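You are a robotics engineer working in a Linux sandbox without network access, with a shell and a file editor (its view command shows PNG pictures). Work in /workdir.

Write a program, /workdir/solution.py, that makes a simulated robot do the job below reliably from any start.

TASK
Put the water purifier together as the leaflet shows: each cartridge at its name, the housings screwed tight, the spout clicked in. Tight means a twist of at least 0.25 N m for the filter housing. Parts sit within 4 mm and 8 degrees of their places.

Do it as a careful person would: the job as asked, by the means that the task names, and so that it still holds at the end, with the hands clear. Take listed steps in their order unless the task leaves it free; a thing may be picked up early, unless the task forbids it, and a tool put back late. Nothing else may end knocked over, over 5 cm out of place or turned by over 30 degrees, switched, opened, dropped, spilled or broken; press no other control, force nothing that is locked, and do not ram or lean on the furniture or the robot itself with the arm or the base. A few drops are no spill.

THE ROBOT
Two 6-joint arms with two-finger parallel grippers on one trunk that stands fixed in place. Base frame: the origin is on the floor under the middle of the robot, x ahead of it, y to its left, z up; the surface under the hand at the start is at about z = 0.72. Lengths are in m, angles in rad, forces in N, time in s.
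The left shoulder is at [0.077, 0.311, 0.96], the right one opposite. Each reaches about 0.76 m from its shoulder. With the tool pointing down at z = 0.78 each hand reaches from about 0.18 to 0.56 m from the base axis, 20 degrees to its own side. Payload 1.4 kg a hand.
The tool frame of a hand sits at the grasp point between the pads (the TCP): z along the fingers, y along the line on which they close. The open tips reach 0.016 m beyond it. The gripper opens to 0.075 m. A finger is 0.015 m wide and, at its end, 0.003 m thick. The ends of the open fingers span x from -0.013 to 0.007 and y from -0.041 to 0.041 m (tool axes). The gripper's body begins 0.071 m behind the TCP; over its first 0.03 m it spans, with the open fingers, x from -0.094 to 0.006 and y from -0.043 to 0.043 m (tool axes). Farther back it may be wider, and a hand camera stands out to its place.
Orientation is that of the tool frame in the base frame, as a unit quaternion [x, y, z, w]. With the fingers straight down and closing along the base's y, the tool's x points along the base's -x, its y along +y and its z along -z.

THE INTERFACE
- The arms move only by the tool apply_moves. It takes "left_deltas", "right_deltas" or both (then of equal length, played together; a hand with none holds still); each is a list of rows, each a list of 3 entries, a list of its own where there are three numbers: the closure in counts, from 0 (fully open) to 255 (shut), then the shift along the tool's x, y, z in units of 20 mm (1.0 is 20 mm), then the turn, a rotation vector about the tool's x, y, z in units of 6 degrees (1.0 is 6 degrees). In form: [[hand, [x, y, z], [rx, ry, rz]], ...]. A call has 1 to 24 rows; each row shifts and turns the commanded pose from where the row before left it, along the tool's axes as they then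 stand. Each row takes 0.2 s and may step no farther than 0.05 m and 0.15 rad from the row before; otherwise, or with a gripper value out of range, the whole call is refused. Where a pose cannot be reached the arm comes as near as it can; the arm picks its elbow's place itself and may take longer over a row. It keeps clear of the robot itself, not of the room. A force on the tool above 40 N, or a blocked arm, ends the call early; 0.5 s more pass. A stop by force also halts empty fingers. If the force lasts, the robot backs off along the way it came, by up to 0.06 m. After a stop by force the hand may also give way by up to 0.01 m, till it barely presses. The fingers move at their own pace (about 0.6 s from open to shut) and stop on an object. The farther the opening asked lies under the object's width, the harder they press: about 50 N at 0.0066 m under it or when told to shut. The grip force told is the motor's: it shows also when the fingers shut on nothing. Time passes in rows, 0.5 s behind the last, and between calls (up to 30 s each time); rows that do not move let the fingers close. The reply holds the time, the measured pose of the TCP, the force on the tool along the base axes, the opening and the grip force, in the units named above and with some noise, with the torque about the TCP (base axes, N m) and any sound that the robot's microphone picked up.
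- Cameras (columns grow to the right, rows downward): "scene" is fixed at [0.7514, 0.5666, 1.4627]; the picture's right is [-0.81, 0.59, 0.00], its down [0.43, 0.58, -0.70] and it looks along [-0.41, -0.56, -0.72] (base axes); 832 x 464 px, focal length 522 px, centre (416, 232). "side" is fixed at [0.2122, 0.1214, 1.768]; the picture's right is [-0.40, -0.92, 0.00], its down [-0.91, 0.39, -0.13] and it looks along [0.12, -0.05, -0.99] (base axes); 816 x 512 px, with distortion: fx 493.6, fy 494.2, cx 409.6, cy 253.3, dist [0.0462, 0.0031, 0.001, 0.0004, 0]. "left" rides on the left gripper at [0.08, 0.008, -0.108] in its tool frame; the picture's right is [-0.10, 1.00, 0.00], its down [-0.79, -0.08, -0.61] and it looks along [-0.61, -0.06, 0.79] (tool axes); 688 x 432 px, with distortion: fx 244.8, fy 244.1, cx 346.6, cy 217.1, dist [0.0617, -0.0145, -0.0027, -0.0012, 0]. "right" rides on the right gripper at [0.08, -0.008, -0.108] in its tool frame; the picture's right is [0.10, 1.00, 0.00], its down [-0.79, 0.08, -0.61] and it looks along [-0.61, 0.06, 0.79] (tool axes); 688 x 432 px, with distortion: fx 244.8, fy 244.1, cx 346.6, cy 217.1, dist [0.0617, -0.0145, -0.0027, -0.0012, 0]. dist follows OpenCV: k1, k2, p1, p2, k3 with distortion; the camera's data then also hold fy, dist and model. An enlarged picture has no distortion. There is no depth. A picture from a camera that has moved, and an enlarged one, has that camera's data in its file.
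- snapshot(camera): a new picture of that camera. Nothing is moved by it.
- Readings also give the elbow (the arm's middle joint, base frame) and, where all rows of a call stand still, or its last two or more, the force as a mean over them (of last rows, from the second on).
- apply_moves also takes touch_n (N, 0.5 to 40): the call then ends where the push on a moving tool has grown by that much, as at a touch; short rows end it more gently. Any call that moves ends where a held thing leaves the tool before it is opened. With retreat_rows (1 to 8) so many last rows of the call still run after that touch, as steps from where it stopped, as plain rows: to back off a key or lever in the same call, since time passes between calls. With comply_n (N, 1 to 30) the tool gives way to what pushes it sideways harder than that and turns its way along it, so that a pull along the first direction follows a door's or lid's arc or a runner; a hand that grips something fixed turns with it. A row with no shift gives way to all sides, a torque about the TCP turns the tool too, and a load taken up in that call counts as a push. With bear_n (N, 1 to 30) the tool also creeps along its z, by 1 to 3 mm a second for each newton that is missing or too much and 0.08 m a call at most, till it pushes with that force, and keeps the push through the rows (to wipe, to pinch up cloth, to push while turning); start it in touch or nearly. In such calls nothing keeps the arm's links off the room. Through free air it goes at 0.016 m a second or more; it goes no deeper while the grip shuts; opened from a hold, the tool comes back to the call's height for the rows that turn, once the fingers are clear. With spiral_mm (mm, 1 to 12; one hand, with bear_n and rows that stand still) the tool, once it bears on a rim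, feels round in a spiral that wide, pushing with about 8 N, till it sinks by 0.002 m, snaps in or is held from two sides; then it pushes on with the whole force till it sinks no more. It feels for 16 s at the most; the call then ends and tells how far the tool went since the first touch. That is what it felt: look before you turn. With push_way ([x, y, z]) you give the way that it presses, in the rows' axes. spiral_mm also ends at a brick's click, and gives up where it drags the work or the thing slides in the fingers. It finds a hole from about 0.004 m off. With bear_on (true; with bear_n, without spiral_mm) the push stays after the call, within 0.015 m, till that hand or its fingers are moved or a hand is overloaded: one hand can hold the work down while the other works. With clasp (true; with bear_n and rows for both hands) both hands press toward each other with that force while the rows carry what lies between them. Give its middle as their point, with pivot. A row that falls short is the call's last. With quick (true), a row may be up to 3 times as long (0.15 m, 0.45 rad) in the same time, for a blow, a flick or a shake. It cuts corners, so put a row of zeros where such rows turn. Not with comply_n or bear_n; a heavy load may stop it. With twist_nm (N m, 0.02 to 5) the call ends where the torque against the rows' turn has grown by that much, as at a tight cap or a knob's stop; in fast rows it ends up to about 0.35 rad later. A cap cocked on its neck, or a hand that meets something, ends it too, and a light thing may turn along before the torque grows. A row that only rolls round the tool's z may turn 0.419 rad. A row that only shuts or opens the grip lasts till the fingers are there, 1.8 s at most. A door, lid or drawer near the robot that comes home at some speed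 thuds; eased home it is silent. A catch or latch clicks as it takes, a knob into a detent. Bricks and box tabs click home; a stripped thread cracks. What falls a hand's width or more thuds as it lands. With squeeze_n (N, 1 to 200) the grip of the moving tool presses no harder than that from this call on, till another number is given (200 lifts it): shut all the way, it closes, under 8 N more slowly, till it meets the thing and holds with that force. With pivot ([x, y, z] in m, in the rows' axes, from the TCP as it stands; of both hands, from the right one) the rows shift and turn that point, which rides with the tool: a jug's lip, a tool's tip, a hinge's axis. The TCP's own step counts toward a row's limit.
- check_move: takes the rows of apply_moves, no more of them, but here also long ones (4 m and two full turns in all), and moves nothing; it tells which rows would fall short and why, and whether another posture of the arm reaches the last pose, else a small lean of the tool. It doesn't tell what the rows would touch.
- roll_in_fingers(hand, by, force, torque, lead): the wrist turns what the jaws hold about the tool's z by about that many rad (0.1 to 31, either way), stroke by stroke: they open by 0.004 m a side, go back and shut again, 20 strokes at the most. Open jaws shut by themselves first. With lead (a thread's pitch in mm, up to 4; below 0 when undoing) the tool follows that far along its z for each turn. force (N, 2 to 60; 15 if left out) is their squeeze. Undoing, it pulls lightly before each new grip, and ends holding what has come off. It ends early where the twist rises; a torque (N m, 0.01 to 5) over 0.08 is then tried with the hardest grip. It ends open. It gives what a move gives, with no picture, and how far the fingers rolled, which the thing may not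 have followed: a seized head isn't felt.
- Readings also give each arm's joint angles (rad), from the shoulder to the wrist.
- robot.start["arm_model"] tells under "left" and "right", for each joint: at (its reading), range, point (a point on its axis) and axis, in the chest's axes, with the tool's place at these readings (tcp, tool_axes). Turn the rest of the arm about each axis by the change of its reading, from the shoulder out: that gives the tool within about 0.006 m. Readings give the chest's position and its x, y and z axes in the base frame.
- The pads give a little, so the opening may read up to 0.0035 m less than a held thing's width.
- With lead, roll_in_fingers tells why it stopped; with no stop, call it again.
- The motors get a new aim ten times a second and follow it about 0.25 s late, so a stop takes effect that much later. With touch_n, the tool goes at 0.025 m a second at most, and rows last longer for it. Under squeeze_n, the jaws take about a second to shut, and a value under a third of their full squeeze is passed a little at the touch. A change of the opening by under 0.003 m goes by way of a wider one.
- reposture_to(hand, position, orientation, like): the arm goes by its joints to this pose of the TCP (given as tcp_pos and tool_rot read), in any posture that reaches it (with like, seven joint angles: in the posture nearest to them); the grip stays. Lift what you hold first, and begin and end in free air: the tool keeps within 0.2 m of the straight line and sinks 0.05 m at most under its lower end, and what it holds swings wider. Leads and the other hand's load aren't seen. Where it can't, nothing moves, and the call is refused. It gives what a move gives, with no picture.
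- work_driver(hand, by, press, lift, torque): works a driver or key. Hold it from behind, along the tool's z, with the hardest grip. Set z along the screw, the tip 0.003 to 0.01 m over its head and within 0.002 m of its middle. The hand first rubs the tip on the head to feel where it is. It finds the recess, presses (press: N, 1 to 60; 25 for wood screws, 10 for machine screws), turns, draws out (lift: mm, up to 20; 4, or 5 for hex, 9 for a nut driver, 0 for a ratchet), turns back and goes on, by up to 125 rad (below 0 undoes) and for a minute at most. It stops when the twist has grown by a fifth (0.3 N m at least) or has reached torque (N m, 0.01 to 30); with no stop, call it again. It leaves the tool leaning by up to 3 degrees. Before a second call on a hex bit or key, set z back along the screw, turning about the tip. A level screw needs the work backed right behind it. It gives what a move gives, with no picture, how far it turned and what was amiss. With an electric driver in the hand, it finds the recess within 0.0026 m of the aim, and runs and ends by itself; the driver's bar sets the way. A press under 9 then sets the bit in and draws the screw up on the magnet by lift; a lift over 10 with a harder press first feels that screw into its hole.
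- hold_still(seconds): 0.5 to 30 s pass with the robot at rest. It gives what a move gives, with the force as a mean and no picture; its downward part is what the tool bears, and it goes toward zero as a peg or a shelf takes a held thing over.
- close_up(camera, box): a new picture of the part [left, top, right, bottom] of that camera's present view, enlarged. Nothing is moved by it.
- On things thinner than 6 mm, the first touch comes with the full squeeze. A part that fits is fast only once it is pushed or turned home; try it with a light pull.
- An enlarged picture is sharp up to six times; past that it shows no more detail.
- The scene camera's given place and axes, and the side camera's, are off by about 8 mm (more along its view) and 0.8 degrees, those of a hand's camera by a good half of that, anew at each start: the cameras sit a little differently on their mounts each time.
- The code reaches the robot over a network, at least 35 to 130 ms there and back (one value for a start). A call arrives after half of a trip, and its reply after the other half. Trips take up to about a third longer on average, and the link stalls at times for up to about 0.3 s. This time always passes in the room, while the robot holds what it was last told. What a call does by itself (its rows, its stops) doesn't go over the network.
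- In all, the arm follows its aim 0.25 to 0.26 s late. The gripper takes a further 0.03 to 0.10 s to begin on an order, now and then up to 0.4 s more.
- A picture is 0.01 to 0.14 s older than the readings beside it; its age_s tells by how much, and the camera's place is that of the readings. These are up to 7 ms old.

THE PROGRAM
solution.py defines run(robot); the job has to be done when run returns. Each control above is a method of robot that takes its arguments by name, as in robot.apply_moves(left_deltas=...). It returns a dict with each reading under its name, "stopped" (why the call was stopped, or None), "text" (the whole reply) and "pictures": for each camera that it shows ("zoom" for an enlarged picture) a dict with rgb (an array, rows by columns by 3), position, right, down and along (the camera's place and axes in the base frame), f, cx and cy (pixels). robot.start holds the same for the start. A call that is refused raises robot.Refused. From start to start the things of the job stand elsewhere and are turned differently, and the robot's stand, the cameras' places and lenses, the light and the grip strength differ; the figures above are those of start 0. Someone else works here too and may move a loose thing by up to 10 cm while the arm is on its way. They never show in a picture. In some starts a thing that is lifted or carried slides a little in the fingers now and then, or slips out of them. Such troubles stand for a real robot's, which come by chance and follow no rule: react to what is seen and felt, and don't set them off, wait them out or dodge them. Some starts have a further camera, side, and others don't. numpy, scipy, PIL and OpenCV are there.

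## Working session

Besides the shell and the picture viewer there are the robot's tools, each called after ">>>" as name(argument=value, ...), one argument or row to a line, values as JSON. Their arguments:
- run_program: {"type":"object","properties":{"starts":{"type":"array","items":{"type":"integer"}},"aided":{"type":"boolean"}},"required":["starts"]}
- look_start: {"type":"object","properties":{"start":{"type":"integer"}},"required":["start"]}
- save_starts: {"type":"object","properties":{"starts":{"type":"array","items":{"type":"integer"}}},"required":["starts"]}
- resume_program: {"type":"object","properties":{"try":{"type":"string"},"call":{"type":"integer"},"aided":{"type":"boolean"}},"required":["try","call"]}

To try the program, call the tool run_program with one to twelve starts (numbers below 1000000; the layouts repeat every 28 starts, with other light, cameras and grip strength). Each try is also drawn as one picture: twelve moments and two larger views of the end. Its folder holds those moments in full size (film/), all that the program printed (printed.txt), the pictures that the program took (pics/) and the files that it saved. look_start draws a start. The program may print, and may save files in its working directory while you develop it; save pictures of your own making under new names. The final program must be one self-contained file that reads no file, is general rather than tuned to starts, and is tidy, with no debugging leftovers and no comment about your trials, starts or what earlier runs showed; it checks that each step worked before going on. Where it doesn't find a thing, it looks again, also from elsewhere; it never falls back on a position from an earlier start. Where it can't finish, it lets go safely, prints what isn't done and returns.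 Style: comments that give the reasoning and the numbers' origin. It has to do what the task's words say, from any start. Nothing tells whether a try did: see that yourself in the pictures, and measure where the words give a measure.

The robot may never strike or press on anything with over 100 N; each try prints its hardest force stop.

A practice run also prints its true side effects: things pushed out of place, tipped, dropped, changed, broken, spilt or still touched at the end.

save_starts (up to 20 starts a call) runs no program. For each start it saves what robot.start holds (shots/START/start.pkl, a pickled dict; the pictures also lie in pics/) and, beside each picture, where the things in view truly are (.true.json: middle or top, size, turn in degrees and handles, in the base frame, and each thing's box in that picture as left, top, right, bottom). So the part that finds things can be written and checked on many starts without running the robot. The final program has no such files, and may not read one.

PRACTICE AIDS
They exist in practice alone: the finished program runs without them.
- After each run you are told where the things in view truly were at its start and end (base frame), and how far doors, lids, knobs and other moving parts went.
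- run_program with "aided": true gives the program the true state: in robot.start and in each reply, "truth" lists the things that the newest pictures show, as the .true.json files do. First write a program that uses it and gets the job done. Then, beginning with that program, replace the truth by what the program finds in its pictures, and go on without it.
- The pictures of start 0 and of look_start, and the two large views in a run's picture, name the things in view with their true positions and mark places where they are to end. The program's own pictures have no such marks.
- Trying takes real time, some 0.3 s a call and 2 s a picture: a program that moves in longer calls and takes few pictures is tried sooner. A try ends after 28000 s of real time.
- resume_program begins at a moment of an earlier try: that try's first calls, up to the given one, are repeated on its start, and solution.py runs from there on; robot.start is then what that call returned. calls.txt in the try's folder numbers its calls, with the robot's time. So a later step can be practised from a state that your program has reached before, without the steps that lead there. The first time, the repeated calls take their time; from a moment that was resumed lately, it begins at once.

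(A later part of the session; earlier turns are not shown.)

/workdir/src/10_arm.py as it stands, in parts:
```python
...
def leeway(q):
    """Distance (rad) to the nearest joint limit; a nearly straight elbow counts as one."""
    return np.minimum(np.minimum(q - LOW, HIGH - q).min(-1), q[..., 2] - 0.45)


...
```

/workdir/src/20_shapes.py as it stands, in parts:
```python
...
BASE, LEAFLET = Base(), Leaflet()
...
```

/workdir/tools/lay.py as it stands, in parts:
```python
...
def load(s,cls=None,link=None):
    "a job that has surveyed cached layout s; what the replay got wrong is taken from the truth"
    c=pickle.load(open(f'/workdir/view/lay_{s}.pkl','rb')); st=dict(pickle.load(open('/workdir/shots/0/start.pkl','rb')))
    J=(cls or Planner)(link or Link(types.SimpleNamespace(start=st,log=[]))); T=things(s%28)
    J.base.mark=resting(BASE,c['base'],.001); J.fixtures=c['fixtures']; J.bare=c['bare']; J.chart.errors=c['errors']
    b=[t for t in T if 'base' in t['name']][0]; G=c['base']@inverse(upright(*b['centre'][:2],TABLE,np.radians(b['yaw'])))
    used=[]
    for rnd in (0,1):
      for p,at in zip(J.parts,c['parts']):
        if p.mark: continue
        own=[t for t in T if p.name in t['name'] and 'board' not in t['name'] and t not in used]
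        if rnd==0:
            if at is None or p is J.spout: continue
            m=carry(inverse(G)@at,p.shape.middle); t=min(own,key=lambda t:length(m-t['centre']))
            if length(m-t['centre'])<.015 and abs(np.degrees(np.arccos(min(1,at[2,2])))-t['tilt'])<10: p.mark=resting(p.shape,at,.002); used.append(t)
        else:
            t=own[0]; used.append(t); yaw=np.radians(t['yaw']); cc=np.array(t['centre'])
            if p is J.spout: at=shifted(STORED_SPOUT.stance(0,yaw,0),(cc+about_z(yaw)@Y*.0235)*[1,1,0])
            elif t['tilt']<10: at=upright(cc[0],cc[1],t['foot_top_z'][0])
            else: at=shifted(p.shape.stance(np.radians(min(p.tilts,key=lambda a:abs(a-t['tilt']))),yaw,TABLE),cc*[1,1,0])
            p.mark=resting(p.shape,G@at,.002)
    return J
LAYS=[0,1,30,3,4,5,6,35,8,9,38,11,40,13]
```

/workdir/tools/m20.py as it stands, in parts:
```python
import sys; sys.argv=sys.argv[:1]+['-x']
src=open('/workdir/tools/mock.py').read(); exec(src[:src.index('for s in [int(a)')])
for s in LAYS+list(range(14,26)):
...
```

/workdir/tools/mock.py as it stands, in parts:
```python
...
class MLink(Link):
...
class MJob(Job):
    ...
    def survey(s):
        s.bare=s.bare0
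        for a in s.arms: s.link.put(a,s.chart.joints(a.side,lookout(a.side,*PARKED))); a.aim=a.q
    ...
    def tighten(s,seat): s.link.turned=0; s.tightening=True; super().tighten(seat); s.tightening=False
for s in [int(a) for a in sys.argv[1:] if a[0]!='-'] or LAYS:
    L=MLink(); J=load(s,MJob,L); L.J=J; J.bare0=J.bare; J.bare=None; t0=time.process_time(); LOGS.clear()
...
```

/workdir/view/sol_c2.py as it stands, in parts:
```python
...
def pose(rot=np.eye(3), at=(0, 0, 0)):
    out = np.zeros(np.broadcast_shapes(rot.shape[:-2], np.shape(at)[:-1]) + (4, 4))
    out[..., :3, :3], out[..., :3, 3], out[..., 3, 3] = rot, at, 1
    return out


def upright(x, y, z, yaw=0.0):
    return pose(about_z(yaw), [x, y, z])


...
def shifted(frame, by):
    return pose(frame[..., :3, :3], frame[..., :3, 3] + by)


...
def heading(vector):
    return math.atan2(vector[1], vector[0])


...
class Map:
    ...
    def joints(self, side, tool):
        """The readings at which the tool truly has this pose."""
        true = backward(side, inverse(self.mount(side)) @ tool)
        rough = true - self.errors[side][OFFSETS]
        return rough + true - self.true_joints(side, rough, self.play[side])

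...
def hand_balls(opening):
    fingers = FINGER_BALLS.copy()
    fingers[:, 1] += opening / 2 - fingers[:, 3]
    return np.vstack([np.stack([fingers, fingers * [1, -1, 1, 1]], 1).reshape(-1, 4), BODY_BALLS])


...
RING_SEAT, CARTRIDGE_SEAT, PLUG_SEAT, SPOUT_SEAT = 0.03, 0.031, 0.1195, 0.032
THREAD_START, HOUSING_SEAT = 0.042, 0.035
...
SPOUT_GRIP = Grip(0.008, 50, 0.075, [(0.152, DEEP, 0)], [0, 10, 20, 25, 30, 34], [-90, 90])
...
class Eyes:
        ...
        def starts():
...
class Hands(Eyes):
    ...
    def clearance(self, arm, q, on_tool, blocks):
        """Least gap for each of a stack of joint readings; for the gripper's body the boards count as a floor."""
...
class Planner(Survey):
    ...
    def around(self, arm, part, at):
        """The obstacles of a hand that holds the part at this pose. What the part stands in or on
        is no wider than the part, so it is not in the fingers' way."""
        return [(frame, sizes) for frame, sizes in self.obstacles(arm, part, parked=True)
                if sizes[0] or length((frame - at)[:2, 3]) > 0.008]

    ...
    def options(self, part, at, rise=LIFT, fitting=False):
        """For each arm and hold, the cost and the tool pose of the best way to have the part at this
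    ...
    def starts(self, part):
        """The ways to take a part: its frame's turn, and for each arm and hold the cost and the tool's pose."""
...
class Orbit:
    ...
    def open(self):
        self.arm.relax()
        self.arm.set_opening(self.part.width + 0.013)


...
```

```bash
cd /workdir && export OMP_NUM_THREADS=1 && cat > tools/m26.py <<'E'
import sys; sys.argv=sys.argv[:1]+['-x']
src=open('/workdir/tools/mock.py').read(); exec(src[:src.index('for s in [int(a)')])
np.set_printoptions(precision=3,suppress=True,linewidth=200)
for s in [26]:
    L=MLink(); J=load(s,MJob,L); L.J=J; J.bare0=J.bare; J.survey()
    for p in J.parts[:-1]: p.mark=None
    for h,n in zip(J.housings,BASE.necks): h.seat=upright(*n,HOUSING_SEAT)
    goal=J.base.mark.pose@upright(*BASE.socket,SPOUT_SEAT); at=J.spout.mark.pose
    print(goal[:3,3],np.degrees(heading(goal[:3,0])),at[:3,3],np.degrees(heading(at[:3,0])))
    for f,sz in J.fixtures: print('fix',f[:3,3],f[:3,2],sz)
    print('take',J.starts(J.spout)[0][1][:,:12])
    print('side',np.isfinite(J.starts(J.spout)[0][1][:,12:]).sum(1))
    print('final',J.options(J.spout,goal,fitting=True)[0][:,:12])
    print('final nofit',J.options(J.spout,goal)[0][:,:12])
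    print(SPOUT_GRIP.fitting_costs[:12])
    for k,arm in enumerate(J.arms):
        for h in range(12):
            t=goal@SPOUT_GRIP.holds[h]
            for up in (0,.04):
                q=J.chart.joints(arm.side,shifted(t,Z*up)[None])
                print(arm.name,h,round(np.degrees(SPOUT_GRIP.leans[h])),t[:3,2],up,q[0],leeway(q), J.clearance(arm,q,hand_balls(.016),J.around(arm,J.spout,goal)) if np.isfinite(q).all() else None)
for s in LAYS+list(range(14,28)):
    c=pickle.load(open(f'/workdir/view/lay_{s}.pkl','rb')); g=c['base']@upright(*BASE.socket,SPOUT_SEAT); print(s,g[:2,3],round(np.degrees(heading(g[:3,0]))),end=' | ')
E
python3 tools/m26.py; grep -n "class Spout" -A48 src/20_shapes.py; sed -n 1,90p src/10_arm.py
```

```text
[ 0.527 -0.003  0.752] -8.212286836880535 [ 0.41  -0.294  0.733] -89.21228683993913
fix [ 0.732 -0.042  0.702] [0.45  0.024 0.892] (0.21, 0.04, -0.02, 0.302, 0.004)
fix [ 0.886 -0.034  0.72 ] [0. 0. 1.] (0.2, 0.15, 0, 0.06, 0.004)
take [[  inf   inf   inf   inf   inf   inf   inf   inf   inf   inf   inf   inf]
 [  inf 0.253   inf 0.15    inf 0.124   inf 0.117   inf 0.116   inf 0.12 ]]
side [0 4]
final [[inf inf inf inf inf inf inf inf inf inf inf inf]
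 [inf inf inf inf inf inf inf inf inf inf inf inf]]
final nofit [[inf inf inf inf inf inf inf inf inf inf inf inf]
 [inf inf inf inf inf inf inf inf inf inf inf inf]]
[0.3     inf 0.      inf 0.045 0.845 0.495 0.695 2.5   2.7   6.    6.2  ]
left 0 0 [ 0.  0. -1.] 0 [ 0.643  1.258  0.207  1.615  1.52  -1.051] [-0.243] [0.013]
left 0 0 [ 0.  0. -1.] 0.04 [ 0.642  1.194  0.207  1.679  1.52  -1.052] [-0.243] [0.037]
left 1 0 [ 0.  0. -1.] 0 [0.512 1.24  0.207 1.634 1.521 1.959] [-0.243] [0.004]
left 1 0 [ 0.  0. -1.] 0.04 [0.511 1.173 0.207 1.701 1.521 1.958] [-0.243] [0.025]
left 2 10 [-0.025 -0.172 -0.985] 0 [ 0.597  1.241  0.207  1.553  1.364 -1.09 ] [-0.243] [0.012]
left 2 10 [-0.025 -0.172 -0.985] 0.04 [ 0.596  1.175  0.207  1.619  1.364 -1.091] [-0.243] [0.032]
left 3 10 [ 0.025  0.172 -0.985] 0 [0.562 1.242 0.207 1.704 1.68  2.014] [-0.243] [0.009]
left 3 10 [ 0.025  0.172 -0.985] 0.04 [0.561 1.177 0.207 1.769 1.68  2.013] [-0.243] [0.025]
left 4 20 [-0.049 -0.339 -0.94 ] 0 [ 0.548  1.233  0.207  1.494  1.201 -1.121] [-0.243] [0.01]
left 4 20 [-0.049 -0.339 -0.94 ] 0.04 [ 0.547  1.166  0.207  1.562  1.201 -1.122] [-0.243] [0.029]
left 5 20 [ 0.049  0.339 -0.94 ] 0 [0.61  1.255 0.207 1.783 1.83  2.081] [-0.247] [0.015]
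left 5 20 [ 0.049  0.339 -0.94 ] 0.04 [0.609 1.191 0.208 1.847 1.83  2.08 ] [-0.311] [0.031]
left 6 25 [-0.06  -0.418 -0.906] 0 [ 0.523  1.233  0.207  1.465  1.118 -1.134] [-0.243] [0.012]
left 6 25 [-0.06  -0.418 -0.906] 0.04 [ 0.522  1.165  0.207  1.533  1.118 -1.135] [-0.243] [0.03]
left 7 25 [ 0.06   0.418 -0.906] 0 [0.633 1.265 0.208 1.827 1.902 2.12 ] [-0.291] [0.02]
left 7 25 [ 0.06   0.418 -0.906] 0.04 [0.632 1.202 0.208 1.89  1.902 2.119] [-0.354] [0.037]
left 8 30 [-0.071 -0.495 -0.866] 0 [ 0.498  1.236  0.207  1.434  1.034 -1.144] [-0.243] [0.014]
left 8 30 [-0.071 -0.495 -0.866] 0.04 [ 0.497  1.167  0.207  1.504  1.034 -1.145] [-0.243] [0.032]
left 9 30 [ 0.071  0.495 -0.866] 0 [0.655 1.278 0.208 1.875 1.97  2.163] [-0.339] [0.022]
left 9 30 [ 0.071  0.495 -0.866] 0.04 [0.655 1.216 0.208 1.937 1.971 2.162] [-0.401] [0.045]
left 10 34 [-0.08  -0.553 -0.829] 0 [ 0.478  1.24   0.207  1.409  0.966 -1.15 ] [-0.243] [0.017]
left 10 34 [-0.08  -0.553 -0.829] 0.04 [ 0.477  1.17   0.207  1.48   0.966 -1.151] [-0.243] [0.035]
left 11 34 [ 0.08   0.553 -0.829] 0 [0.672 1.29  0.208 1.915 2.023 2.2  ] [-0.379] [0.025]
left 11 34 [ 0.08   0.553 -0.829] 0.04 [0.672 1.228 0.208 1.977 2.024 2.199] [-0.441] [0.049]
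right 0 0 [ 0.  0. -1.] 0 [0.499 1.211 0.267 1.679 1.61  2.208] [-0.183] [-0.002]
right 0 0 [ 0.  0. -1.] 0.04 [0.498 1.144 0.267 1.746 1.61  2.207] [-0.21] [0.022]
right 1 0 [ 0.  0. -1.] 0 [ 0.609  1.24   0.267  1.649  1.609 -0.824] [-0.183] [-0.008]
right 1 0 [ 0.  0. -1.] 0.04 [ 0.608  1.177  0.267  1.712  1.609 -0.825] [-0.183] [0.015]
right 2 10 [-0.025 -0.172 -0.985] 0 [0.542 1.22  0.267 1.781 1.744 2.257] [-0.245] [-0.011]
right 2 10 [-0.025 -0.172 -0.985] 0.04 [0.541 1.156 0.267 1.845 1.744 2.256] [-0.309] [0.012]
right 3 10 [ 0.025  0.172 -0.985] 0 [ 0.571  1.218  0.267  1.556  1.478 -0.853] [-0.183] [-0.01]
right 3 10 [ 0.025  0.172 -0.985] 0.04 [ 0.57   1.153  0.267  1.621  1.478 -0.854] [-0.183] [0.013]
right 4 20 [-0.049 -0.339 -0.94 ] 0 [0.582 1.239 0.267 1.887 1.868 2.319] [-0.351] [-0.009]
right 4 20 [-0.049 -0.339 -0.94 ] 0.04 [0.581 1.177 0.267 1.949 1.868 2.318] [-0.413] [0.01]
right 5 20 [ 0.049  0.339 -0.94 ] 0 [ 0.53   1.205  0.267  1.46   1.34  -0.869] [-0.183] [-0.002]
right 5 20 [ 0.049  0.339 -0.94 ] 0.04 [ 0.529  1.138  0.267  1.527  1.34  -0.87 ] [-0.183] [0.022]
right 6 25 [-0.06  -0.418 -0.906] 0 [0.601 1.252 0.267 1.942 1.925 2.355] [-0.406] [0.]
right 6 25 [-0.06  -0.418 -0.906] 0.04 [0.6   1.191 0.267 2.003 1.925 2.354] [-0.467] [0.018]
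right 7 25 [ 0.06   0.418 -0.906] 0 [ 0.509  1.202  0.267  1.409  1.269 -0.872] [-0.183] [0.01]
right 7 25 [ 0.06   0.418 -0.906] 0.04 [ 0.508  1.134  0.267  1.478  1.268 -0.873] [-0.183] [0.027]
right 8 30 [-0.071 -0.495 -0.866] 0 [0.619 1.268 0.267 2.    1.979 2.395] [-0.464] [0.006]
right 8 30 [-0.071 -0.495 -0.866] 0.04 [0.618 1.208 0.267 2.06  1.979 2.394] [-0.524] [0.029]
right 9 30 [ 0.071  0.495 -0.866] 0 [ 0.487  1.154  0.367  1.305  1.196 -0.871] [-0.083] [0.023]
right 9 30 [ 0.071  0.495 -0.866] 0.04 [ 0.486  1.132  0.267  1.427  1.196 -0.872] [-0.183] [0.036]
right 10 34 [-0.08  -0.553 -0.829] 0 [0.632 1.282 0.267 2.047 2.019 2.429] [-0.511] [0.011]
right 10 34 [-0.08  -0.553 -0.829] 0.04 [0.631 1.222 0.267 2.107 2.02  2.428] [-0.571] [0.036]
right 11 34 [ 0.08   0.553 -0.829] 0 [ 0.47   1.     0.688  1.096  1.137 -0.867] [0.238] [0.024]
right 11 34 [ 0.08   0.553 -0.829] 0.04 [ 0.469  1.133  0.267  1.384  1.137 -0.868] [-0.183] [0.045]
0 [0.437 0.016] 25 | 1 [ 0.439 -0.086] 2 | 30 [ 0.264 -0.004] 171 | 3 [ 0.335 -0.012] 171 | 4 [ 0.462 -0.258] -92 | 5 [0.289 0.093] 142 | 6 [ 0.489 -0.055] -90 | 35 [ 0.433 -0.178] -93 | 8 [ 0.441 -0.029] -85 | 9 [ 0.349 -0.09 ] 172 | 38 [0.491 0.03 ] -35 | 11 [ 0.407 -0.266] -104 | 40 [ 0.517 -0.247] -99 | 13 [0.356 0.104] 93 | 14 [0.401 0.059] 93 | 15 [0.48  0.041] 105 | 16 [ 0.542 -0.034] -20 | 17 [ 0.496 -0.213] -91 | 18 [ 0.425 -0.07 ] 12 | 19 [ 0.487 -0.041] -130 | 20 [0.53  0.211] 96 | 21 [ 0.256 -0.068] -124 | 22 [ 0.426 -0.242] -89 | 23 [ 0.476 -0.188] -94 | 24 [ 0.527 -0.194] -90 | 25 [ 0.622 -0.173] -71 | 26 [ 0.527 -0.003] -8 | 27 [ 0.259 -0.054] 162 | 159:class Spout(Lathe):
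160-    """Stem and sleeve on the z axis, and a tube that arches over towards -y. Only its edges
161-    between the heights low and high are fitted."""
162-
163-    tube, arch, shank, tail, plain = 0.004, 0.028, 0.169, 0.015, 0.75
164-
165-    def __init__(self, low=-1.0, high=1.0):
166-        super().__init__([(0.005, 0, 0.0155), (0.00875, 0.0155, 0.048)], [0.0005, 0.0015], ANY_STEP)
167-        self.height, self.middle, self.reach = self.shank + self.arch + self.tube, Z * 0.12, 0.12
168-        self.low, self.high = low, high
169-
170-    def blocks(self, at):
171-        return super().blocks(at) + [
172-            block(at, 0, 0, 0, self.shank, self.tube),
173-            block(at @ pose(at=-Y * self.arch), 0, self.arch, self.shank - self.tail, self.height, self.tube)]
174-
175-    def balls(self):
176-        points = np.vstack([np.outer(np.arange(0.005, 0.05, 0.012), Z), next(self.centre_line(0.012))])
177-        return np.column_stack([points, [self.radius] * len(points)])
178-
179-    def probes(self):
180-        shank = np.outer(np.arange(0.03, self.shank, 0.012), Z)
181-        return shank, np.vstack([circle(0.016, z, 1)[0][::2] for z in shank[::2, 2]])
182-
183-    def centre_line(self, spacing):
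184-        """Points and tangents of the tube."""
185-        angle = np.arange(0, math.pi, max(spacing, 0.002) / self.arch)
186-        out = np.stack([0 * angle, np.cos(angle), np.sin(angle)], 1)
187-        top, end = Z * self.shank, Z * self.shank - Y * 2 * self.arch
188-        pieces = [line(Z * (self.solids[-1][2] + 0.004), top, X, spacing)[:2],
189-                  (top + self.arch * (out - Y), cross(X, out)), line(end, end - Z * self.tail, X, spacing)[:2]]
190-        return map(np.vstack, zip(*pieces))
191-
192-    def edges(self, eye, spacing):
193-        points, tangents = self.centre_line(spacing)
194-        sight = eye - points
195-        out = unit(cross(tangents, sight))
196-        # Where the tube runs along the line of sight it has no clear outline.
197-        across = np.abs((unit(sight) * tangents).sum(1)) < 0.97
198-        tube = joined([((points + way * self.tube * out, tangents, way * out), ANY_STEP, across) for way in (-1, 1)])
199-        # The chamfered collar on top of the sleeve is its plainest feature.
200-        radius, top = 0.00895, self.solids[-1][2]
201-        collar = joined([(circle(radius - inset, top - 0.0015 + inset, spacing * 0.6), ANY_STEP, ALL) for inset in (0, 0.0015)])
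202-        end = circle(self.tube, self.shank - self.tail, spacing * 0.3, (0, -2 * self.arch))
203-        mouth = joined([(end, ANY_STEP, ((eye - end[0]) * end[2]).sum(1) > 0)])
204-        columns = [np.vstack(some) for some in zip(super().edges(eye, spacing), collar, tube, mouth)]
205-        points, to_tail = columns[0], Y * 2 * self.arch
206-        keep = (points[:, 2] > self.low) & (points[:, 2] < self.high)
207-        keep &= ~pierces(eye, points, [(self.tube + 0.0005, top + 0.004, self.shank)], 0, 0.96)
# ---------------------------------------------------------------- the arms
# Link lengths and joint ranges are those of robot.start["arm_model"]. The joints are: swing,
# shoulder, elbow, wrist pitch, wrist yaw, roll (the third of the seven readings is a dummy).

SIDE = {"left": 1, "right": -1}
LOW = np.array([-2.583, -1.536, 0.035, -1.536, 0.035, -2.059])
HIGH = np.array([3.019, 2.059, 3.054, 1.536, 3.107, 2.059])
UPPER_ARM, FOREARM, WRIST_LINK = 0.264, np.array([0.245, 0, 0.06]), 0.074
WRIST_TO_TCP = np.array([0.044, 0, 0.1663])
TOOL_AT_REST = about_y(math.pi / 2)
# A joint acts as a spring (N m/rad, from its lag under a known load) with dry friction: it comes
# to rest about this far (rad) behind its aim, and farther for each N m that it bears.
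STIFFNESS = np.array([80.0, 80, 80, 10, 10, 10])
FRICTION_LAG = np.array([0.006, 0.0075, 0.0065, 0.017, 0.016, 0.014])
LOAD_LAG = np.array([0, 0.0023, 0.0023, 0.008, 0, 0])
FULL_OPENING = 0.075


def shoulder(side):
    return np.array([0.06, 0.3 * side, 0.96])


def forward(side, q):
    """Tool pose, and a point on and the direction of each joint's axis."""
    q = np.moveaxis(q, -1, 0)
    swung, pitch = about_z(-side * q[0]), q[1] + q[2] - math.pi / 2
    top = shoulder(side) + 0.02 * swung[..., 0]
    elbow = top + (swung @ about_y(q[1]))[..., 2] * UPPER_ARM
    cuff = elbow + swung @ about_y(pitch) @ FOREARM
    bent = swung @ about_y(pitch + q[3])
    wrist = cuff + WRIST_LINK * bent[..., 0]
    turned = bent @ about_z(side * (q[4] - math.pi / 2))
    rot = turned @ about_x(-side * q[5]) @ TOOL_AT_REST
    across = swung[..., 1]
    return (pose(rot, wrist + rot @ WRIST_TO_TCP),
            np.stack([top - 0.02 * swung[..., 0], top, elbow, cuff, wrist, wrist], -2),
            np.stack([-side * swung[..., 2], across, across, across, side * bent[..., 2], -side * turned[..., 0]], -2))


def backward(side, tool):
    """Joint angles for a tool pose with the elbow up; a pose too far away gives a straight elbow."""
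    x, y, z = np.moveaxis(carry(tool, -WRIST_TO_TCP) - shoulder(side), -1, 0)
    swung = np.arctan2(y, x)
    local = about_z(-swung) @ tool[..., :3, :3] @ TOOL_AT_REST.T
    yaw = np.arcsin(np.clip(local[..., 1, 0], -1, 1))
    pitch, roll = np.arctan2(-local[..., 2, 0], local[..., 0, 0]), np.arctan2(-local[..., 1, 2], local[..., 1, 1])
    out, up = np.hypot(x, y) - 0.02 - WRIST_LINK * np.cos(pitch), z + WRIST_LINK * np.sin(pitch)
    fore = length(FOREARM)
    bend = np.arccos(np.clip((out * out + up * up - UPPER_ARM ** 2 - fore ** 2) / (2 * UPPER_ARM * fore), -1, 1))
    lift = np.arctan2(out, up) - np.arctan2(fore * np.sin(bend), UPPER_ARM + fore * np.cos(bend))
    elbow = bend + math.atan2(FOREARM[2], FOREARM[0])
    return np.stack([-side * swung, lift, elbow, pitch - lift - elbow + math.pi / 2,
                     math.pi / 2 + side * yaw, -side * roll], -1)


def jacobian(side, q, point=None):
    """Turn (rows 0 to 2) and shift (rows 3 to 5) of a point on the tool for each joint."""
    tool, origins, axes = forward(side, q)
    point = tool[:3, 3] if point is None else point
    return np.vstack([axes.T, cross(axes, point - origins).T])


def gravity_torque(side, q):
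    """From rough link masses (kg); what is fitted to it makes up for their error."""
    tool, origins, axes = forward(side, q)
    centres = np.concatenate([(origins[..., 1:5, :] + origins[..., 2:6, :]) / 2, carry(tool, [[-0.04, 0, -0.11]])], -2)
    masses = np.array([1.2, 1.0, 0.45, 0.4, 0.6]) * (np.arange(1, 6) >= np.arange(6)[:, None])
    levers = masses @ centres - masses.sum(1)[:, None] * origins
    return (cross(levers, -9.81 * Z) * axes).sum(-1)


def leeway(q):
    """Distance (rad) to the nearest joint limit; a nearly straight elbow counts as one."""
    return np.minimum(np.minimum(q - LOW, HIGH - q).min(-1), q[..., 2] - 0.45)


class Arm:
    """Moves one arm by joint angles, leading each joint by its friction lag."""

    def __init__(self, link, name):
        self.link, self.name, self.side = link, name, SIDE[name]
        self.closure = 0
        self.aim = self.q
        self.lag_up, self.lag_down = FRICTION_LAG.copy(), -FRICTION_LAG
        self.pulse_boost = np.zeros((2, 6))
        link.arms.append(self)

    def reading(self, what):
        return self.link.readings[self.name + "_" + what]
```

```bash
cd /workdir && cat src/88_fit.py src/82_hands.py; grep -n "socket" src/20_shapes.py; grep -h "CLICK" runs/03[5-8]_*/notes.txt | cut -c1-60 | tr '\n' ';'; for r in runs/038_*; do echo -n "$r $(grep -c CLICK $r/notes.txt); "; done
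```

```text
# ---------------------------------------------------------------- fitting the parts

def at_height(seat, height):
    return pose(seat[:3, :3], [*seat[:2, 3], height])


class Fitter(Porter):
    """Puts parts on and into the base. Seats and entries are poses on the thing that takes the part."""

    def align(self, arm, part, anchor, entry, height, tolerance, top):
        """Hold the part this high over an entry of the anchor; returns how high it is. Each picture
        shows both, up to top over the part's foot, so the arm's own errors drop out.

        The thin spout is aimed along the arc on which the shoulder alone lowers it, since no other
        joint has to break loose on that way.
        """
        for _ in range(8):
            place, way = self.where(anchor) @ entry, arm.fall(part.in_hand[:3, 3]) if part is self.spout else -Z
            way = way / -way[2]
            if length(self.offset(part, place)[:2]) > 0.006:
                # Coming down on a slant, it could catch on the outside of the rim.
                self.settle(arm, self.over(part, place, height + 0.015), part.in_hand[:3, 3], Z, 0.003, 2)
            self.settle(arm, self.over(part, shifted(place, -way * height)), part.in_hand[:3, 3], unit(way), 0.7 * tolerance)
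            seen = self.look(arm, about_place(place, 0.034, -0.005, height + top), [part, anchor])
            if anchor not in seen and not self.look(arm, None, [anchor]):
                raise Trouble(f"the {anchor.name} is not where it was")
            if part not in seen:
                self.check_held(arm, part)
            off = self.offset(part, self.where(anchor) @ entry)
            miss = length(off + way * off[2])
            note("ALIGN", part.name, (off + way * off[2])[:2] * 1e3, off[2] * 1e3, np.degrees(self.where(part)[:2, 2]), len(seen))
            if miss < tolerance and abs(off[2] - height) < 0.0022:
                break
        if miss > 2 * tolerance + 0.0005:
            raise Trouble(f"the {part.name} does not come to rest over its place")
        return off[2]

    def push(self, arm, part, place, depth, **options):
        """Aim the held part this far below a pose; returns how deep it got. The joints are soft
        (0.35 N a mm), so a part that meets a rim is pressed with a few newtons only."""
        self.glide(arm, self.over(part, place, -depth), 0.003, **options)
        note("PUSH", part.name, depth, self.offset(part, place) * 1e3, np.array(arm.reading("wrist_force")))
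        return -self.offset(part, place)[2]

    def insert(self, arm, part, anchor, entry, depth, tolerance, top):
        """Push the held part home, depth below the entry.

        Aimed 12 mm in, a part that stands on the rim reads as under 7 mm in and one that has entered
        as over 9. On the rim it creeps towards the shoulder, so most tries aim a little farther out.
        """
        beyond = np.zeros(3)
        for out in (0.0002, 0.0012, 0, 0.002, -0.001, 0.001, 0, -0.002):
            aside = beyond + out * unit((self.where(part)[:3, 3] - shoulder(arm.side)) * [1, 1, 0])
            aim = shifted(entry, aside @ self.where(anchor)[:3, :3])
            height = self.align(arm, part, anchor, aim, 0.003, tolerance, top)
            if part is self.spout:
                arm.dip((height + 0.004) / -arm.fall(part.in_hand[:3, 3])[2])
            rim = at_height(self.where(part), (self.where(anchor) @ aim)[2, 3])
            if self.push(arm, part, rim, 0.012) > 0.0075:
                for force in (None, -4 * Z):
                    if self.push(arm, part, at_height(self.where(part), rim[2, 3]), depth + 0.001, force=force) > depth - 0.0025:
                        return
            else:
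                beyond = self.depth_error(arm, part, anchor, entry, top)
            self.push(arm, part, at_height(self.where(part), rim[2, 3]), -0.005)
        raise Trouble(f"the {part.name} does not go in")

    def depth_error(self, arm, part, anchor, entry, top):
        """The camera is least sure of how far away a part is. If one that stands on the rim seems
        to be under it (by more than the chamfer's 1.5 mm), it is seen that much too far away."""
        arm.relax()
        self.look(arm, about_place(self.where(anchor) @ entry, 0.034, -0.005, top), [part, anchor])
        under = -self.offset(part, self.where(anchor) @ entry)[2] - 0.0015
        sight = self.offset(part, self.tool(arm) @ self.chart.on_hand(self.lenses[arm]))
        note("UNDER", under * 1e3, self.offset(part, self.where(anchor) @ entry) * 1e3)
        return unit(sight) * np.clip(under, -0.003, 0.006)

    def find_at(self, part, seat, arm=None):
        """Look for a part at a seat: with this arm where it is, then from above until the part is
        seen to sit there. Its mark tells what was found."""
        # Meanwhile it counts as seated, for it may hide the base and be in an arm's way.
        views, before, part.seat, part.mark = [], part.seat, seat, None
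        try:
            while len(views) < 3 and not (part.mark and self.sits(part, seat)):
                points = corners(part.shape, self.base.mark.pose @ seat, 0.015)
                views.append(self.picture(arm, points) if arm and not views else self.peer(points, views))
                self.spot(views[-1], part, part.shape.plain - 0.06 - 0.04 * len(views))
        finally:
            part.seat = before

    def spot(self, view, part, least):
        """Bring the base and a part at its seat up to date, if this share of its outline shows."""
        if self.observe(view, self.base):
            self.chart.solve()
        if part.mark:
            self.observe(view, part)
        else:
            place = self.where(part)
            share, mark, fits = self.examine([view], part, part.rivals(place) if part.shape is RING else [place])
            if share > least:
                part.mark = mark
                self.chart.add(view, mark, fits[0][1])
        self.chart.solve()
        view.forget()

    def release(self, arm, part, seat):
        self.let_go(arm, part, self.base.mark.pose @ seat)
        self.find_at(part, seat, arm)

    def sits(self, part, seat):
        """The task allows 4 mm and 8 degrees. A plug has up to 2.8 mm of play, with its cartridge's.
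        A housing that has stayed on the neck's rim is 3.5 mm or more off at half its height."""
        off = inverse(self.base.mark.pose @ seat) @ part.mark.pose
        note("SITS", part.name, off[:3, 3] * 1e3, np.degrees(off[:2, 2]), math.degrees(heading(off[:3, 0])))
        aside = length(carry(off, HOUSING.middle * (part.shape is HOUSING))[:2])
        wide, high = {PLUG: (0.0035, 0.0025), HOUSING: (0.0024, 0.0035)}.get(part.shape, (0.0025, 0.0025))
        return aside < wide and abs(off[2, 3]) < high and off[2, 2] > 0.9976

    def fitted_at(self, parts, seat):
        return next((part for part in parts if part.seat is not None and length((part.seat - seat)[:2, 3]) < 0.02), None)

    def amiss_at(self, parts, seat):
        """Those of these parts that are in a hand, or at the seat without being fitted."""
        return [part for part in parts if part.holder or part.mark and length(self.offset(part, self.base.mark.pose @ seat)[:2]) < 0.04]

    def put_ring(self, rings, seat):
        """The ring has 0.6 mm of play and wedges when pushed, so it is let fall from just over the rim."""
        rim = at_height(seat, BASE.neck_top)
        arm, part = self.fetch(rings, shifted(rim, Z * 0.002), 0.025)
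        self.align(arm, part, self.base, rim, 0.003, 0.0003, 0.012)
        self.release(arm, part, seat)

    def put_cartridge(self, cartridges, seat):
        arm, part = self.fetch(cartridges, seat, 0.04)
        self.insert(arm, part, self.base, at_height(seat, BASE.peg_top), BASE.peg_top - CARTRIDGE_SEAT, 0.0006, 0.04)
        arm.relax()
        self.release(arm, part, seat)

    def put_plug(self, plugs, seat):
        """The plug is aimed at the cartridge's own top, which has 1.4 mm of play on the base."""
        arm, part = self.fetch(plugs, seat, 0.03)
        host = self.fitted_at(self.cartridges, seat)
        host.mark = resting(host.shape, self.where(host), 0.002, 0.0003)
        try:
            top = host.shape.height
            self.insert(arm, part, host, pose(at=Z * top), CARTRIDGE_SEAT + top - PLUG_SEAT, 0.0004, 0.03)
            host.seat = inverse(self.base.mark.pose) @ host.mark.pose
        finally:
            host.mark = None
        arm.relax()
        self.release(arm, part, seat)

    def check_plug(self, seat):
        """A plug lies loose in its cartridge, and cannot be seen once the housing is on."""
        plug = self.fitted_at(self.plugs, seat)
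        self.find_at(plug, plug.seat)
        seen, plug.mark = plug.mark, None
        if not seen:
            plug.seat = None
            raise Trouble("an end plug has come off its cartridge")

    def lower_housing(self, housings, seat):
        """Bring a housing down over its plug, where there is 5 mm of play. Returns the arm and the part."""
        self.link.heard = ""
        self.check_plug(seat)
        rim, above = at_height(seat, BASE.neck_top), PLUG_SEAT + PLUG.height + 0.016
        arm, part = self.fetch(housings, at_height(seat, 0.04), above - 0.04)
        self.settle(arm, self.over(part, self.base.mark.pose @ rim, above - BASE.neck_top), part.in_hand[:3, 3], Z, 0.002)
        self.check_held(arm, part)
        if "thud" in self.link.heard:
            raise Trouble("something has fallen, perhaps the plug")
        self.settle(arm, self.over(part, self.base.mark.pose @ rim, above - BASE.neck_top), part.in_hand[:3, 3], Z, 0.001)
        for height in (0.07, 0.012):
            if self.push(arm, part, self.base.mark.pose @ rim, -height) < -height - 0.008:
                raise Trouble("the housing does not go over its cartridge")
        return arm, part

    def retake_housing(self, part, seat):
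        """Ease a housing that has stayed on its neck's rim off it. Returns the arm and the part."""
        for _ in range(3):
            plan = self.plan([part], self.where(part), 0.02)
            if self.pick(plan._replace(take=inverse(plan.place) @ plan.put) if plan.to_goal else plan):
                if not plan.to_goal or length(self.offset(part, self.base.mark.pose @ seat)) > 0.012:
                    break
                # It may have caught in the thread, so it is turned back as it rises.
                self.glide(plan.arm, shifted(about_axis(self.where(part)[:3, 3], self.tool(plan.arm), 0.15), Z * 0.006), 0.004)
                self.check_held(plan.arm, part)
                return plan.arm, part
        raise Trouble("the housing is not on its neck")

    def put_housing(self, housings, seat):
        """A push would drift onto the neck's rim, so the housing is let fall the last 5 mm."""
        amiss = self.amiss_at(housings, seat)
        arm, part = self.retake_housing(amiss[0], seat) if amiss else self.lower_housing(housings, seat)
        self.align(arm, part, self.base, at_height(seat, BASE.neck_top), 0.003, 0.0008, 0.14)
        self.release(arm, part, seat)

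    def install(self, parts, seat, put):
        """Have one of these like parts put at the seat, and see it there."""
        lost = [part for part in self.missing() if part in parts]
        if lost:
            # It may have slipped into its place, where a survey does not look.
            self.find_at(lost[0], seat)
        for attempt in range(5):
            loose = [part for part in parts if part.mark or part.holder]
            # A part that is in the hand, or amiss at the seat, has to be dealt with first.
            first = self.amiss_at(parts, seat)[:1]
            if first and first[0].mark and self.sits(first[0], seat):
                first[0].seat, first[0].mark = seat, None
                return
            if not first and (attempt or not loose):
                raise Trouble(f"the {parts[0].name} is not to be seen")
            if attempt < 4:
                put(first or loose, seat)
        raise Trouble(f"the {parts[0].name} does not sit right")
# ---------------------------------------------------------------- moving

def lookout(side, bearing, out, yaw):
    """A tool pose above everything on the table: bearing (degrees outwards) and distance from the
    shoulder, and the hand's yaw. Far out the arm keeps this height only with the hand tilted."""
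    swung = about_z(math.radians(bearing) * side)
    rot = swung @ about_y(-np.interp(out, [0.2, 0.3, 0.42], [0.05, 0.1, 0.26])) @ hand_axes(math.radians(yaw) * side)
    return pose(rot, shoulder(side) + swung @ [out, 0, 0.05])


PARKED = (25, 0.27, 0)
# Heights above which a hand clears the parts on the table, and a carried part the boards.
OVER_PARTS, OVER_BOARDS = TABLE + 0.16, TABLE + 0.065


class Hands(Eyes):
    """Takes the hands to things without touching others."""

    def obstacles(self, arm, *but, parked=False):
        """All that is in an arm's way; the other arm is where it is now, or where it parks."""
        blocks = self.fixtures + [one for part, at in self.known(*but) if part.holder is not arm
                                  for one in part.shape.blocks(at)]
        for other in self.arms:
            if other is not arm:
                q = self.chart.joints(other.side, lookout(other.side, *PARKED)) if parked else other.q
                centres, radii = arm_balls(other.side, q, WHOLE_HAND, self.chart)
                blocks += [block(pose(at=at), 0, 0, -radius, radius, radius) for at, radius in zip(centres, radii)]
        return blocks

    def held_by(self, arm):
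        return next((part for part in self.parts if part.holder is arm), None)

    def over_bare_table(self, points):
        """Whether no board lies within 0.02 m of the places under these points."""
        if self.bare is None:
            return False
        cells = np.clip((points[..., :2] - Grid.corner) / 0.004, 0, np.array(self.bare.shape) - 1).astype(int)
        return self.bare[cells[..., 0], cells[..., 1]] > 0.02

    def clearance(self, arm, q, on_tool, blocks):
        """Least gap for each of a stack of joint readings; for the gripper's body the boards count as a floor."""
        centres, radii = arm_balls(arm.side, q, on_tool, self.chart)
        body = slice(2 * len(FINGER_BALLS), 2 * len(FINGER_BALLS) + len(BODY_BALLS))
        heights = centres[..., 2] - radii - TABLE
        heights[..., body] -= np.where(self.over_bare_table(centres[..., body, :]), 0.008, 0.024)
        least = np.minimum(gaps(centres, radii, blocks), heights).min(-1)
        # The robot keeps clear of itself by its motors' readings, not by where the hand truly is.
        return np.minimum(least, gaps(*arm_balls(arm.side, q, on_tool), TRUNK).min(-1))

    def travel(self, arm, goal, opening=None):
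        """Go to a tool pose through free air: up, across, and down."""
        held = self.held_by(arm)
        on_tool = hand_balls(max(arm.opening, opening or 0))
        if held:
            on_tool = np.vstack([on_tool, held.carried_balls()])
        clearance = functools.partial(self.clearance, arm, on_tool=on_tool, blocks=self.obstacles(arm))

        def upwards(tool):
            balls = moved_balls(tool, on_tool)
            need = (OVER_BOARDS if held else OVER_PARTS) - (balls[:, 2] - balls[:, 3]).min()
            count = 1 + max(0, round(need / 0.03)) * (length((self.tool(arm) - goal)[:3, 3]) > 0.06)
            q = self.chart.joints(arm.side, shifted(tool, np.outer(np.arange(count) * 0.03, Z)))
            gap = clearance(q)
            free = (leeway(q) > 0.05) & (gap > min(gap[0], 0.015) - 0.003)
            return list(q[:1 + np.append(free[1:], False).argmin()])

        up, down = upwards(self.tool(arm)), upwards(goal)
        if leeway(down[0]) < 0:
            raise Trouble("a place is out of reach")
        way = up[1:] + find_way(clearance, up[-1], down[-1])
        note("travel", arm.name, len(up), len(way), len(down), goal[:3, 3])
        if opening and opening < arm.opening - 0.004:
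            # The fingers narrow only now that they are clear of what they were at.
            arm.follow(way, rest=0)
            arm.set_opening(opening)
            way = way[-1:]
        elif opening:
            arm.ask_opening(opening)
        arm.follow(way + down[-2::-1])

    def park(self, arm):
        goal = lookout(arm.side, *PARKED)
        if length((self.tool(arm) - goal)[:3, 3]) > 0.06:
            self.travel(arm, goal)

    def make_room(self, arm):
        for other in self.arms:
            if other is not arm:
                self.park(other)

    def glide(self, arm, goals, pace=0.012, **options):
        """Go to a tool pose, or through a stack of them, along straight lines."""
        tools = [self.tool(arm)]
        for goal in np.reshape(goals, (-1, 4, 4)):
            start, step = tools[-1], difference(goal, tools[-1])
            count = 1 + int(max(length(step[3:]) / 0.02, length(step[:3]) / 0.12))
            tools += [nudged(start, step * (k + 1) / count) for k in range(count)]
        path = self.chart.joints(arm.side, np.array(tools[1:]))
        if leeway(path).min() < min(-0.1, leeway(arm.q)) or (path < LOW).any() or (path > HIGH).any():
            raise Trouble("a place is out of reach")
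        arm.follow(list(path), pace, **options)

    def settle(self, arm, goal, point, way, tolerance, tries=12):
        """Bring a point of the tool exactly to where the goal pose has it."""
        step = difference(goal, self.tool(arm))
        if length(carry(goal, point) - carry(self.tool(arm), point)) > 0.008 or length(step[:3]) > 0.05:
            self.glide(arm, goal, 0.006)
        before = carry(self.tool(arm), point) - carry(goal, point)
        calls = len(self.link.robot.log)
        arm.settle(self.chart.joints(arm.side, goal), point, way, tolerance, tries)
        note("settle", before * 1e3, "->", (carry(self.tool(arm), point) - carry(goal, point)) * 1e3,
             np.degrees(difference(self.tool(arm), goal)[:3]), len(self.link.robot.log) - calls)

    def over(self, part, place, height=0.0):
        """The tool pose that has the held part on the axis of this pose, and this high above it."""
        now = self.where(part)
        return pose(swing(now[:3, 2], place[:3, 2]) @ now[:3, :3], place[:3, 3] + Z * height) @ inverse(part.in_hand)
236:    """Origin in the middle of the footprint, x towards the spout's socket, the labels at -y."""
242:    socket, socket_radius, socket_bore, socket_top = (0.1219, 0.032), 0.0095, 0.00607, 0.0499
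252:        posts.append((self.socket, self.socket_radius, self.socket_top))
296:        for radius in (self.socket_radius, self.socket_bore):
297:            parts.append((circle(radius, self.socket_top, spacing / 2, self.socket), ANY_STEP, ALL))
1157 CLICK 4 True [-0.8 -0.5  8.8];694 CLICK 4 True [2.8 1.4 3.6];684 CLICK 4 True [-1.3  0.   7.8];792 CLICK 4 True [-1.2 -0.1  7.6];944 CLICK 4 False [1.5 0.5 0.7];945 CLICK 8 False [0.4 0.9 0.9];946 CLICK 12 False [ 0.8  1.8 16.9];976 CLICK 4 False [3.1 0.5 1.4];977 CLICK 8 False [1.  0.5 1.7];978 CLICK 12 False [ 0.4 -0.1  1.5];1016 CLICK 4 False [-1.1 -1.2  1.8];1017 CLICK 8 False [-1.   0.2  1. ];1018 CLICK 12 False [-1.3 -0.3  2. ];1037 CLICK 4 False [-0.5 -0.3  1. ];1038 CLICK 8 False [ 0.5 -0.2  0. ];1039 CLICK 12 False [1.1 0.3 1.2];94 CLICK 4 True [6.8 4.3 6.8];120 CLICK 4 True [6.5 5.6 7.6];185 CLICK 4 True [ 2.8 -2.1  9.4];74 CLICK 4 True [-0.6 -0.4 10.5];84 CLICK 4 True [1.  0.8 7.8];107 CLICK 4 True [3.  2.3 9.4];777 CLICK 4 True [-0.6  0.6  8.5];818 CLICK 4 True [-0.8 -1.2  9.6];712 CLICK 4 True [-3.7 -0.9  7.8];850 CLICK 4 True [ 2.  -3.1  9.3];942 CLICK 4 True [0.6 0.  5.6];832 CLICK 4 True [ 2.3  0.9 12.3];790 CLICK 4 True [1.9 1.1 9.6];944 CLICK 4 True [ 2.  -1.2  7.9];1072 CLICK 4 True [ 2.2 -1.   9.9];1141 CLICK 4 True [0.6 0.9 8.8];776 CLICK 4 True [-0.6  0.3  7.4];733 CLICK 4 True [-1.  -1.8  8.6];773 CLICK 4 True [-1.3 -1.4 10.3];runs/038_start114 2; runs/038_start119 1; runs/038_start126 1; runs/038_start127 1; runs/038_start129 1; runs/038_start130 1; runs/038_start131 1; runs/038_start132 1; runs/038_start133 1; runs/038_start136 1; runs/038_start26 0; runs/038_start27 2; 
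```

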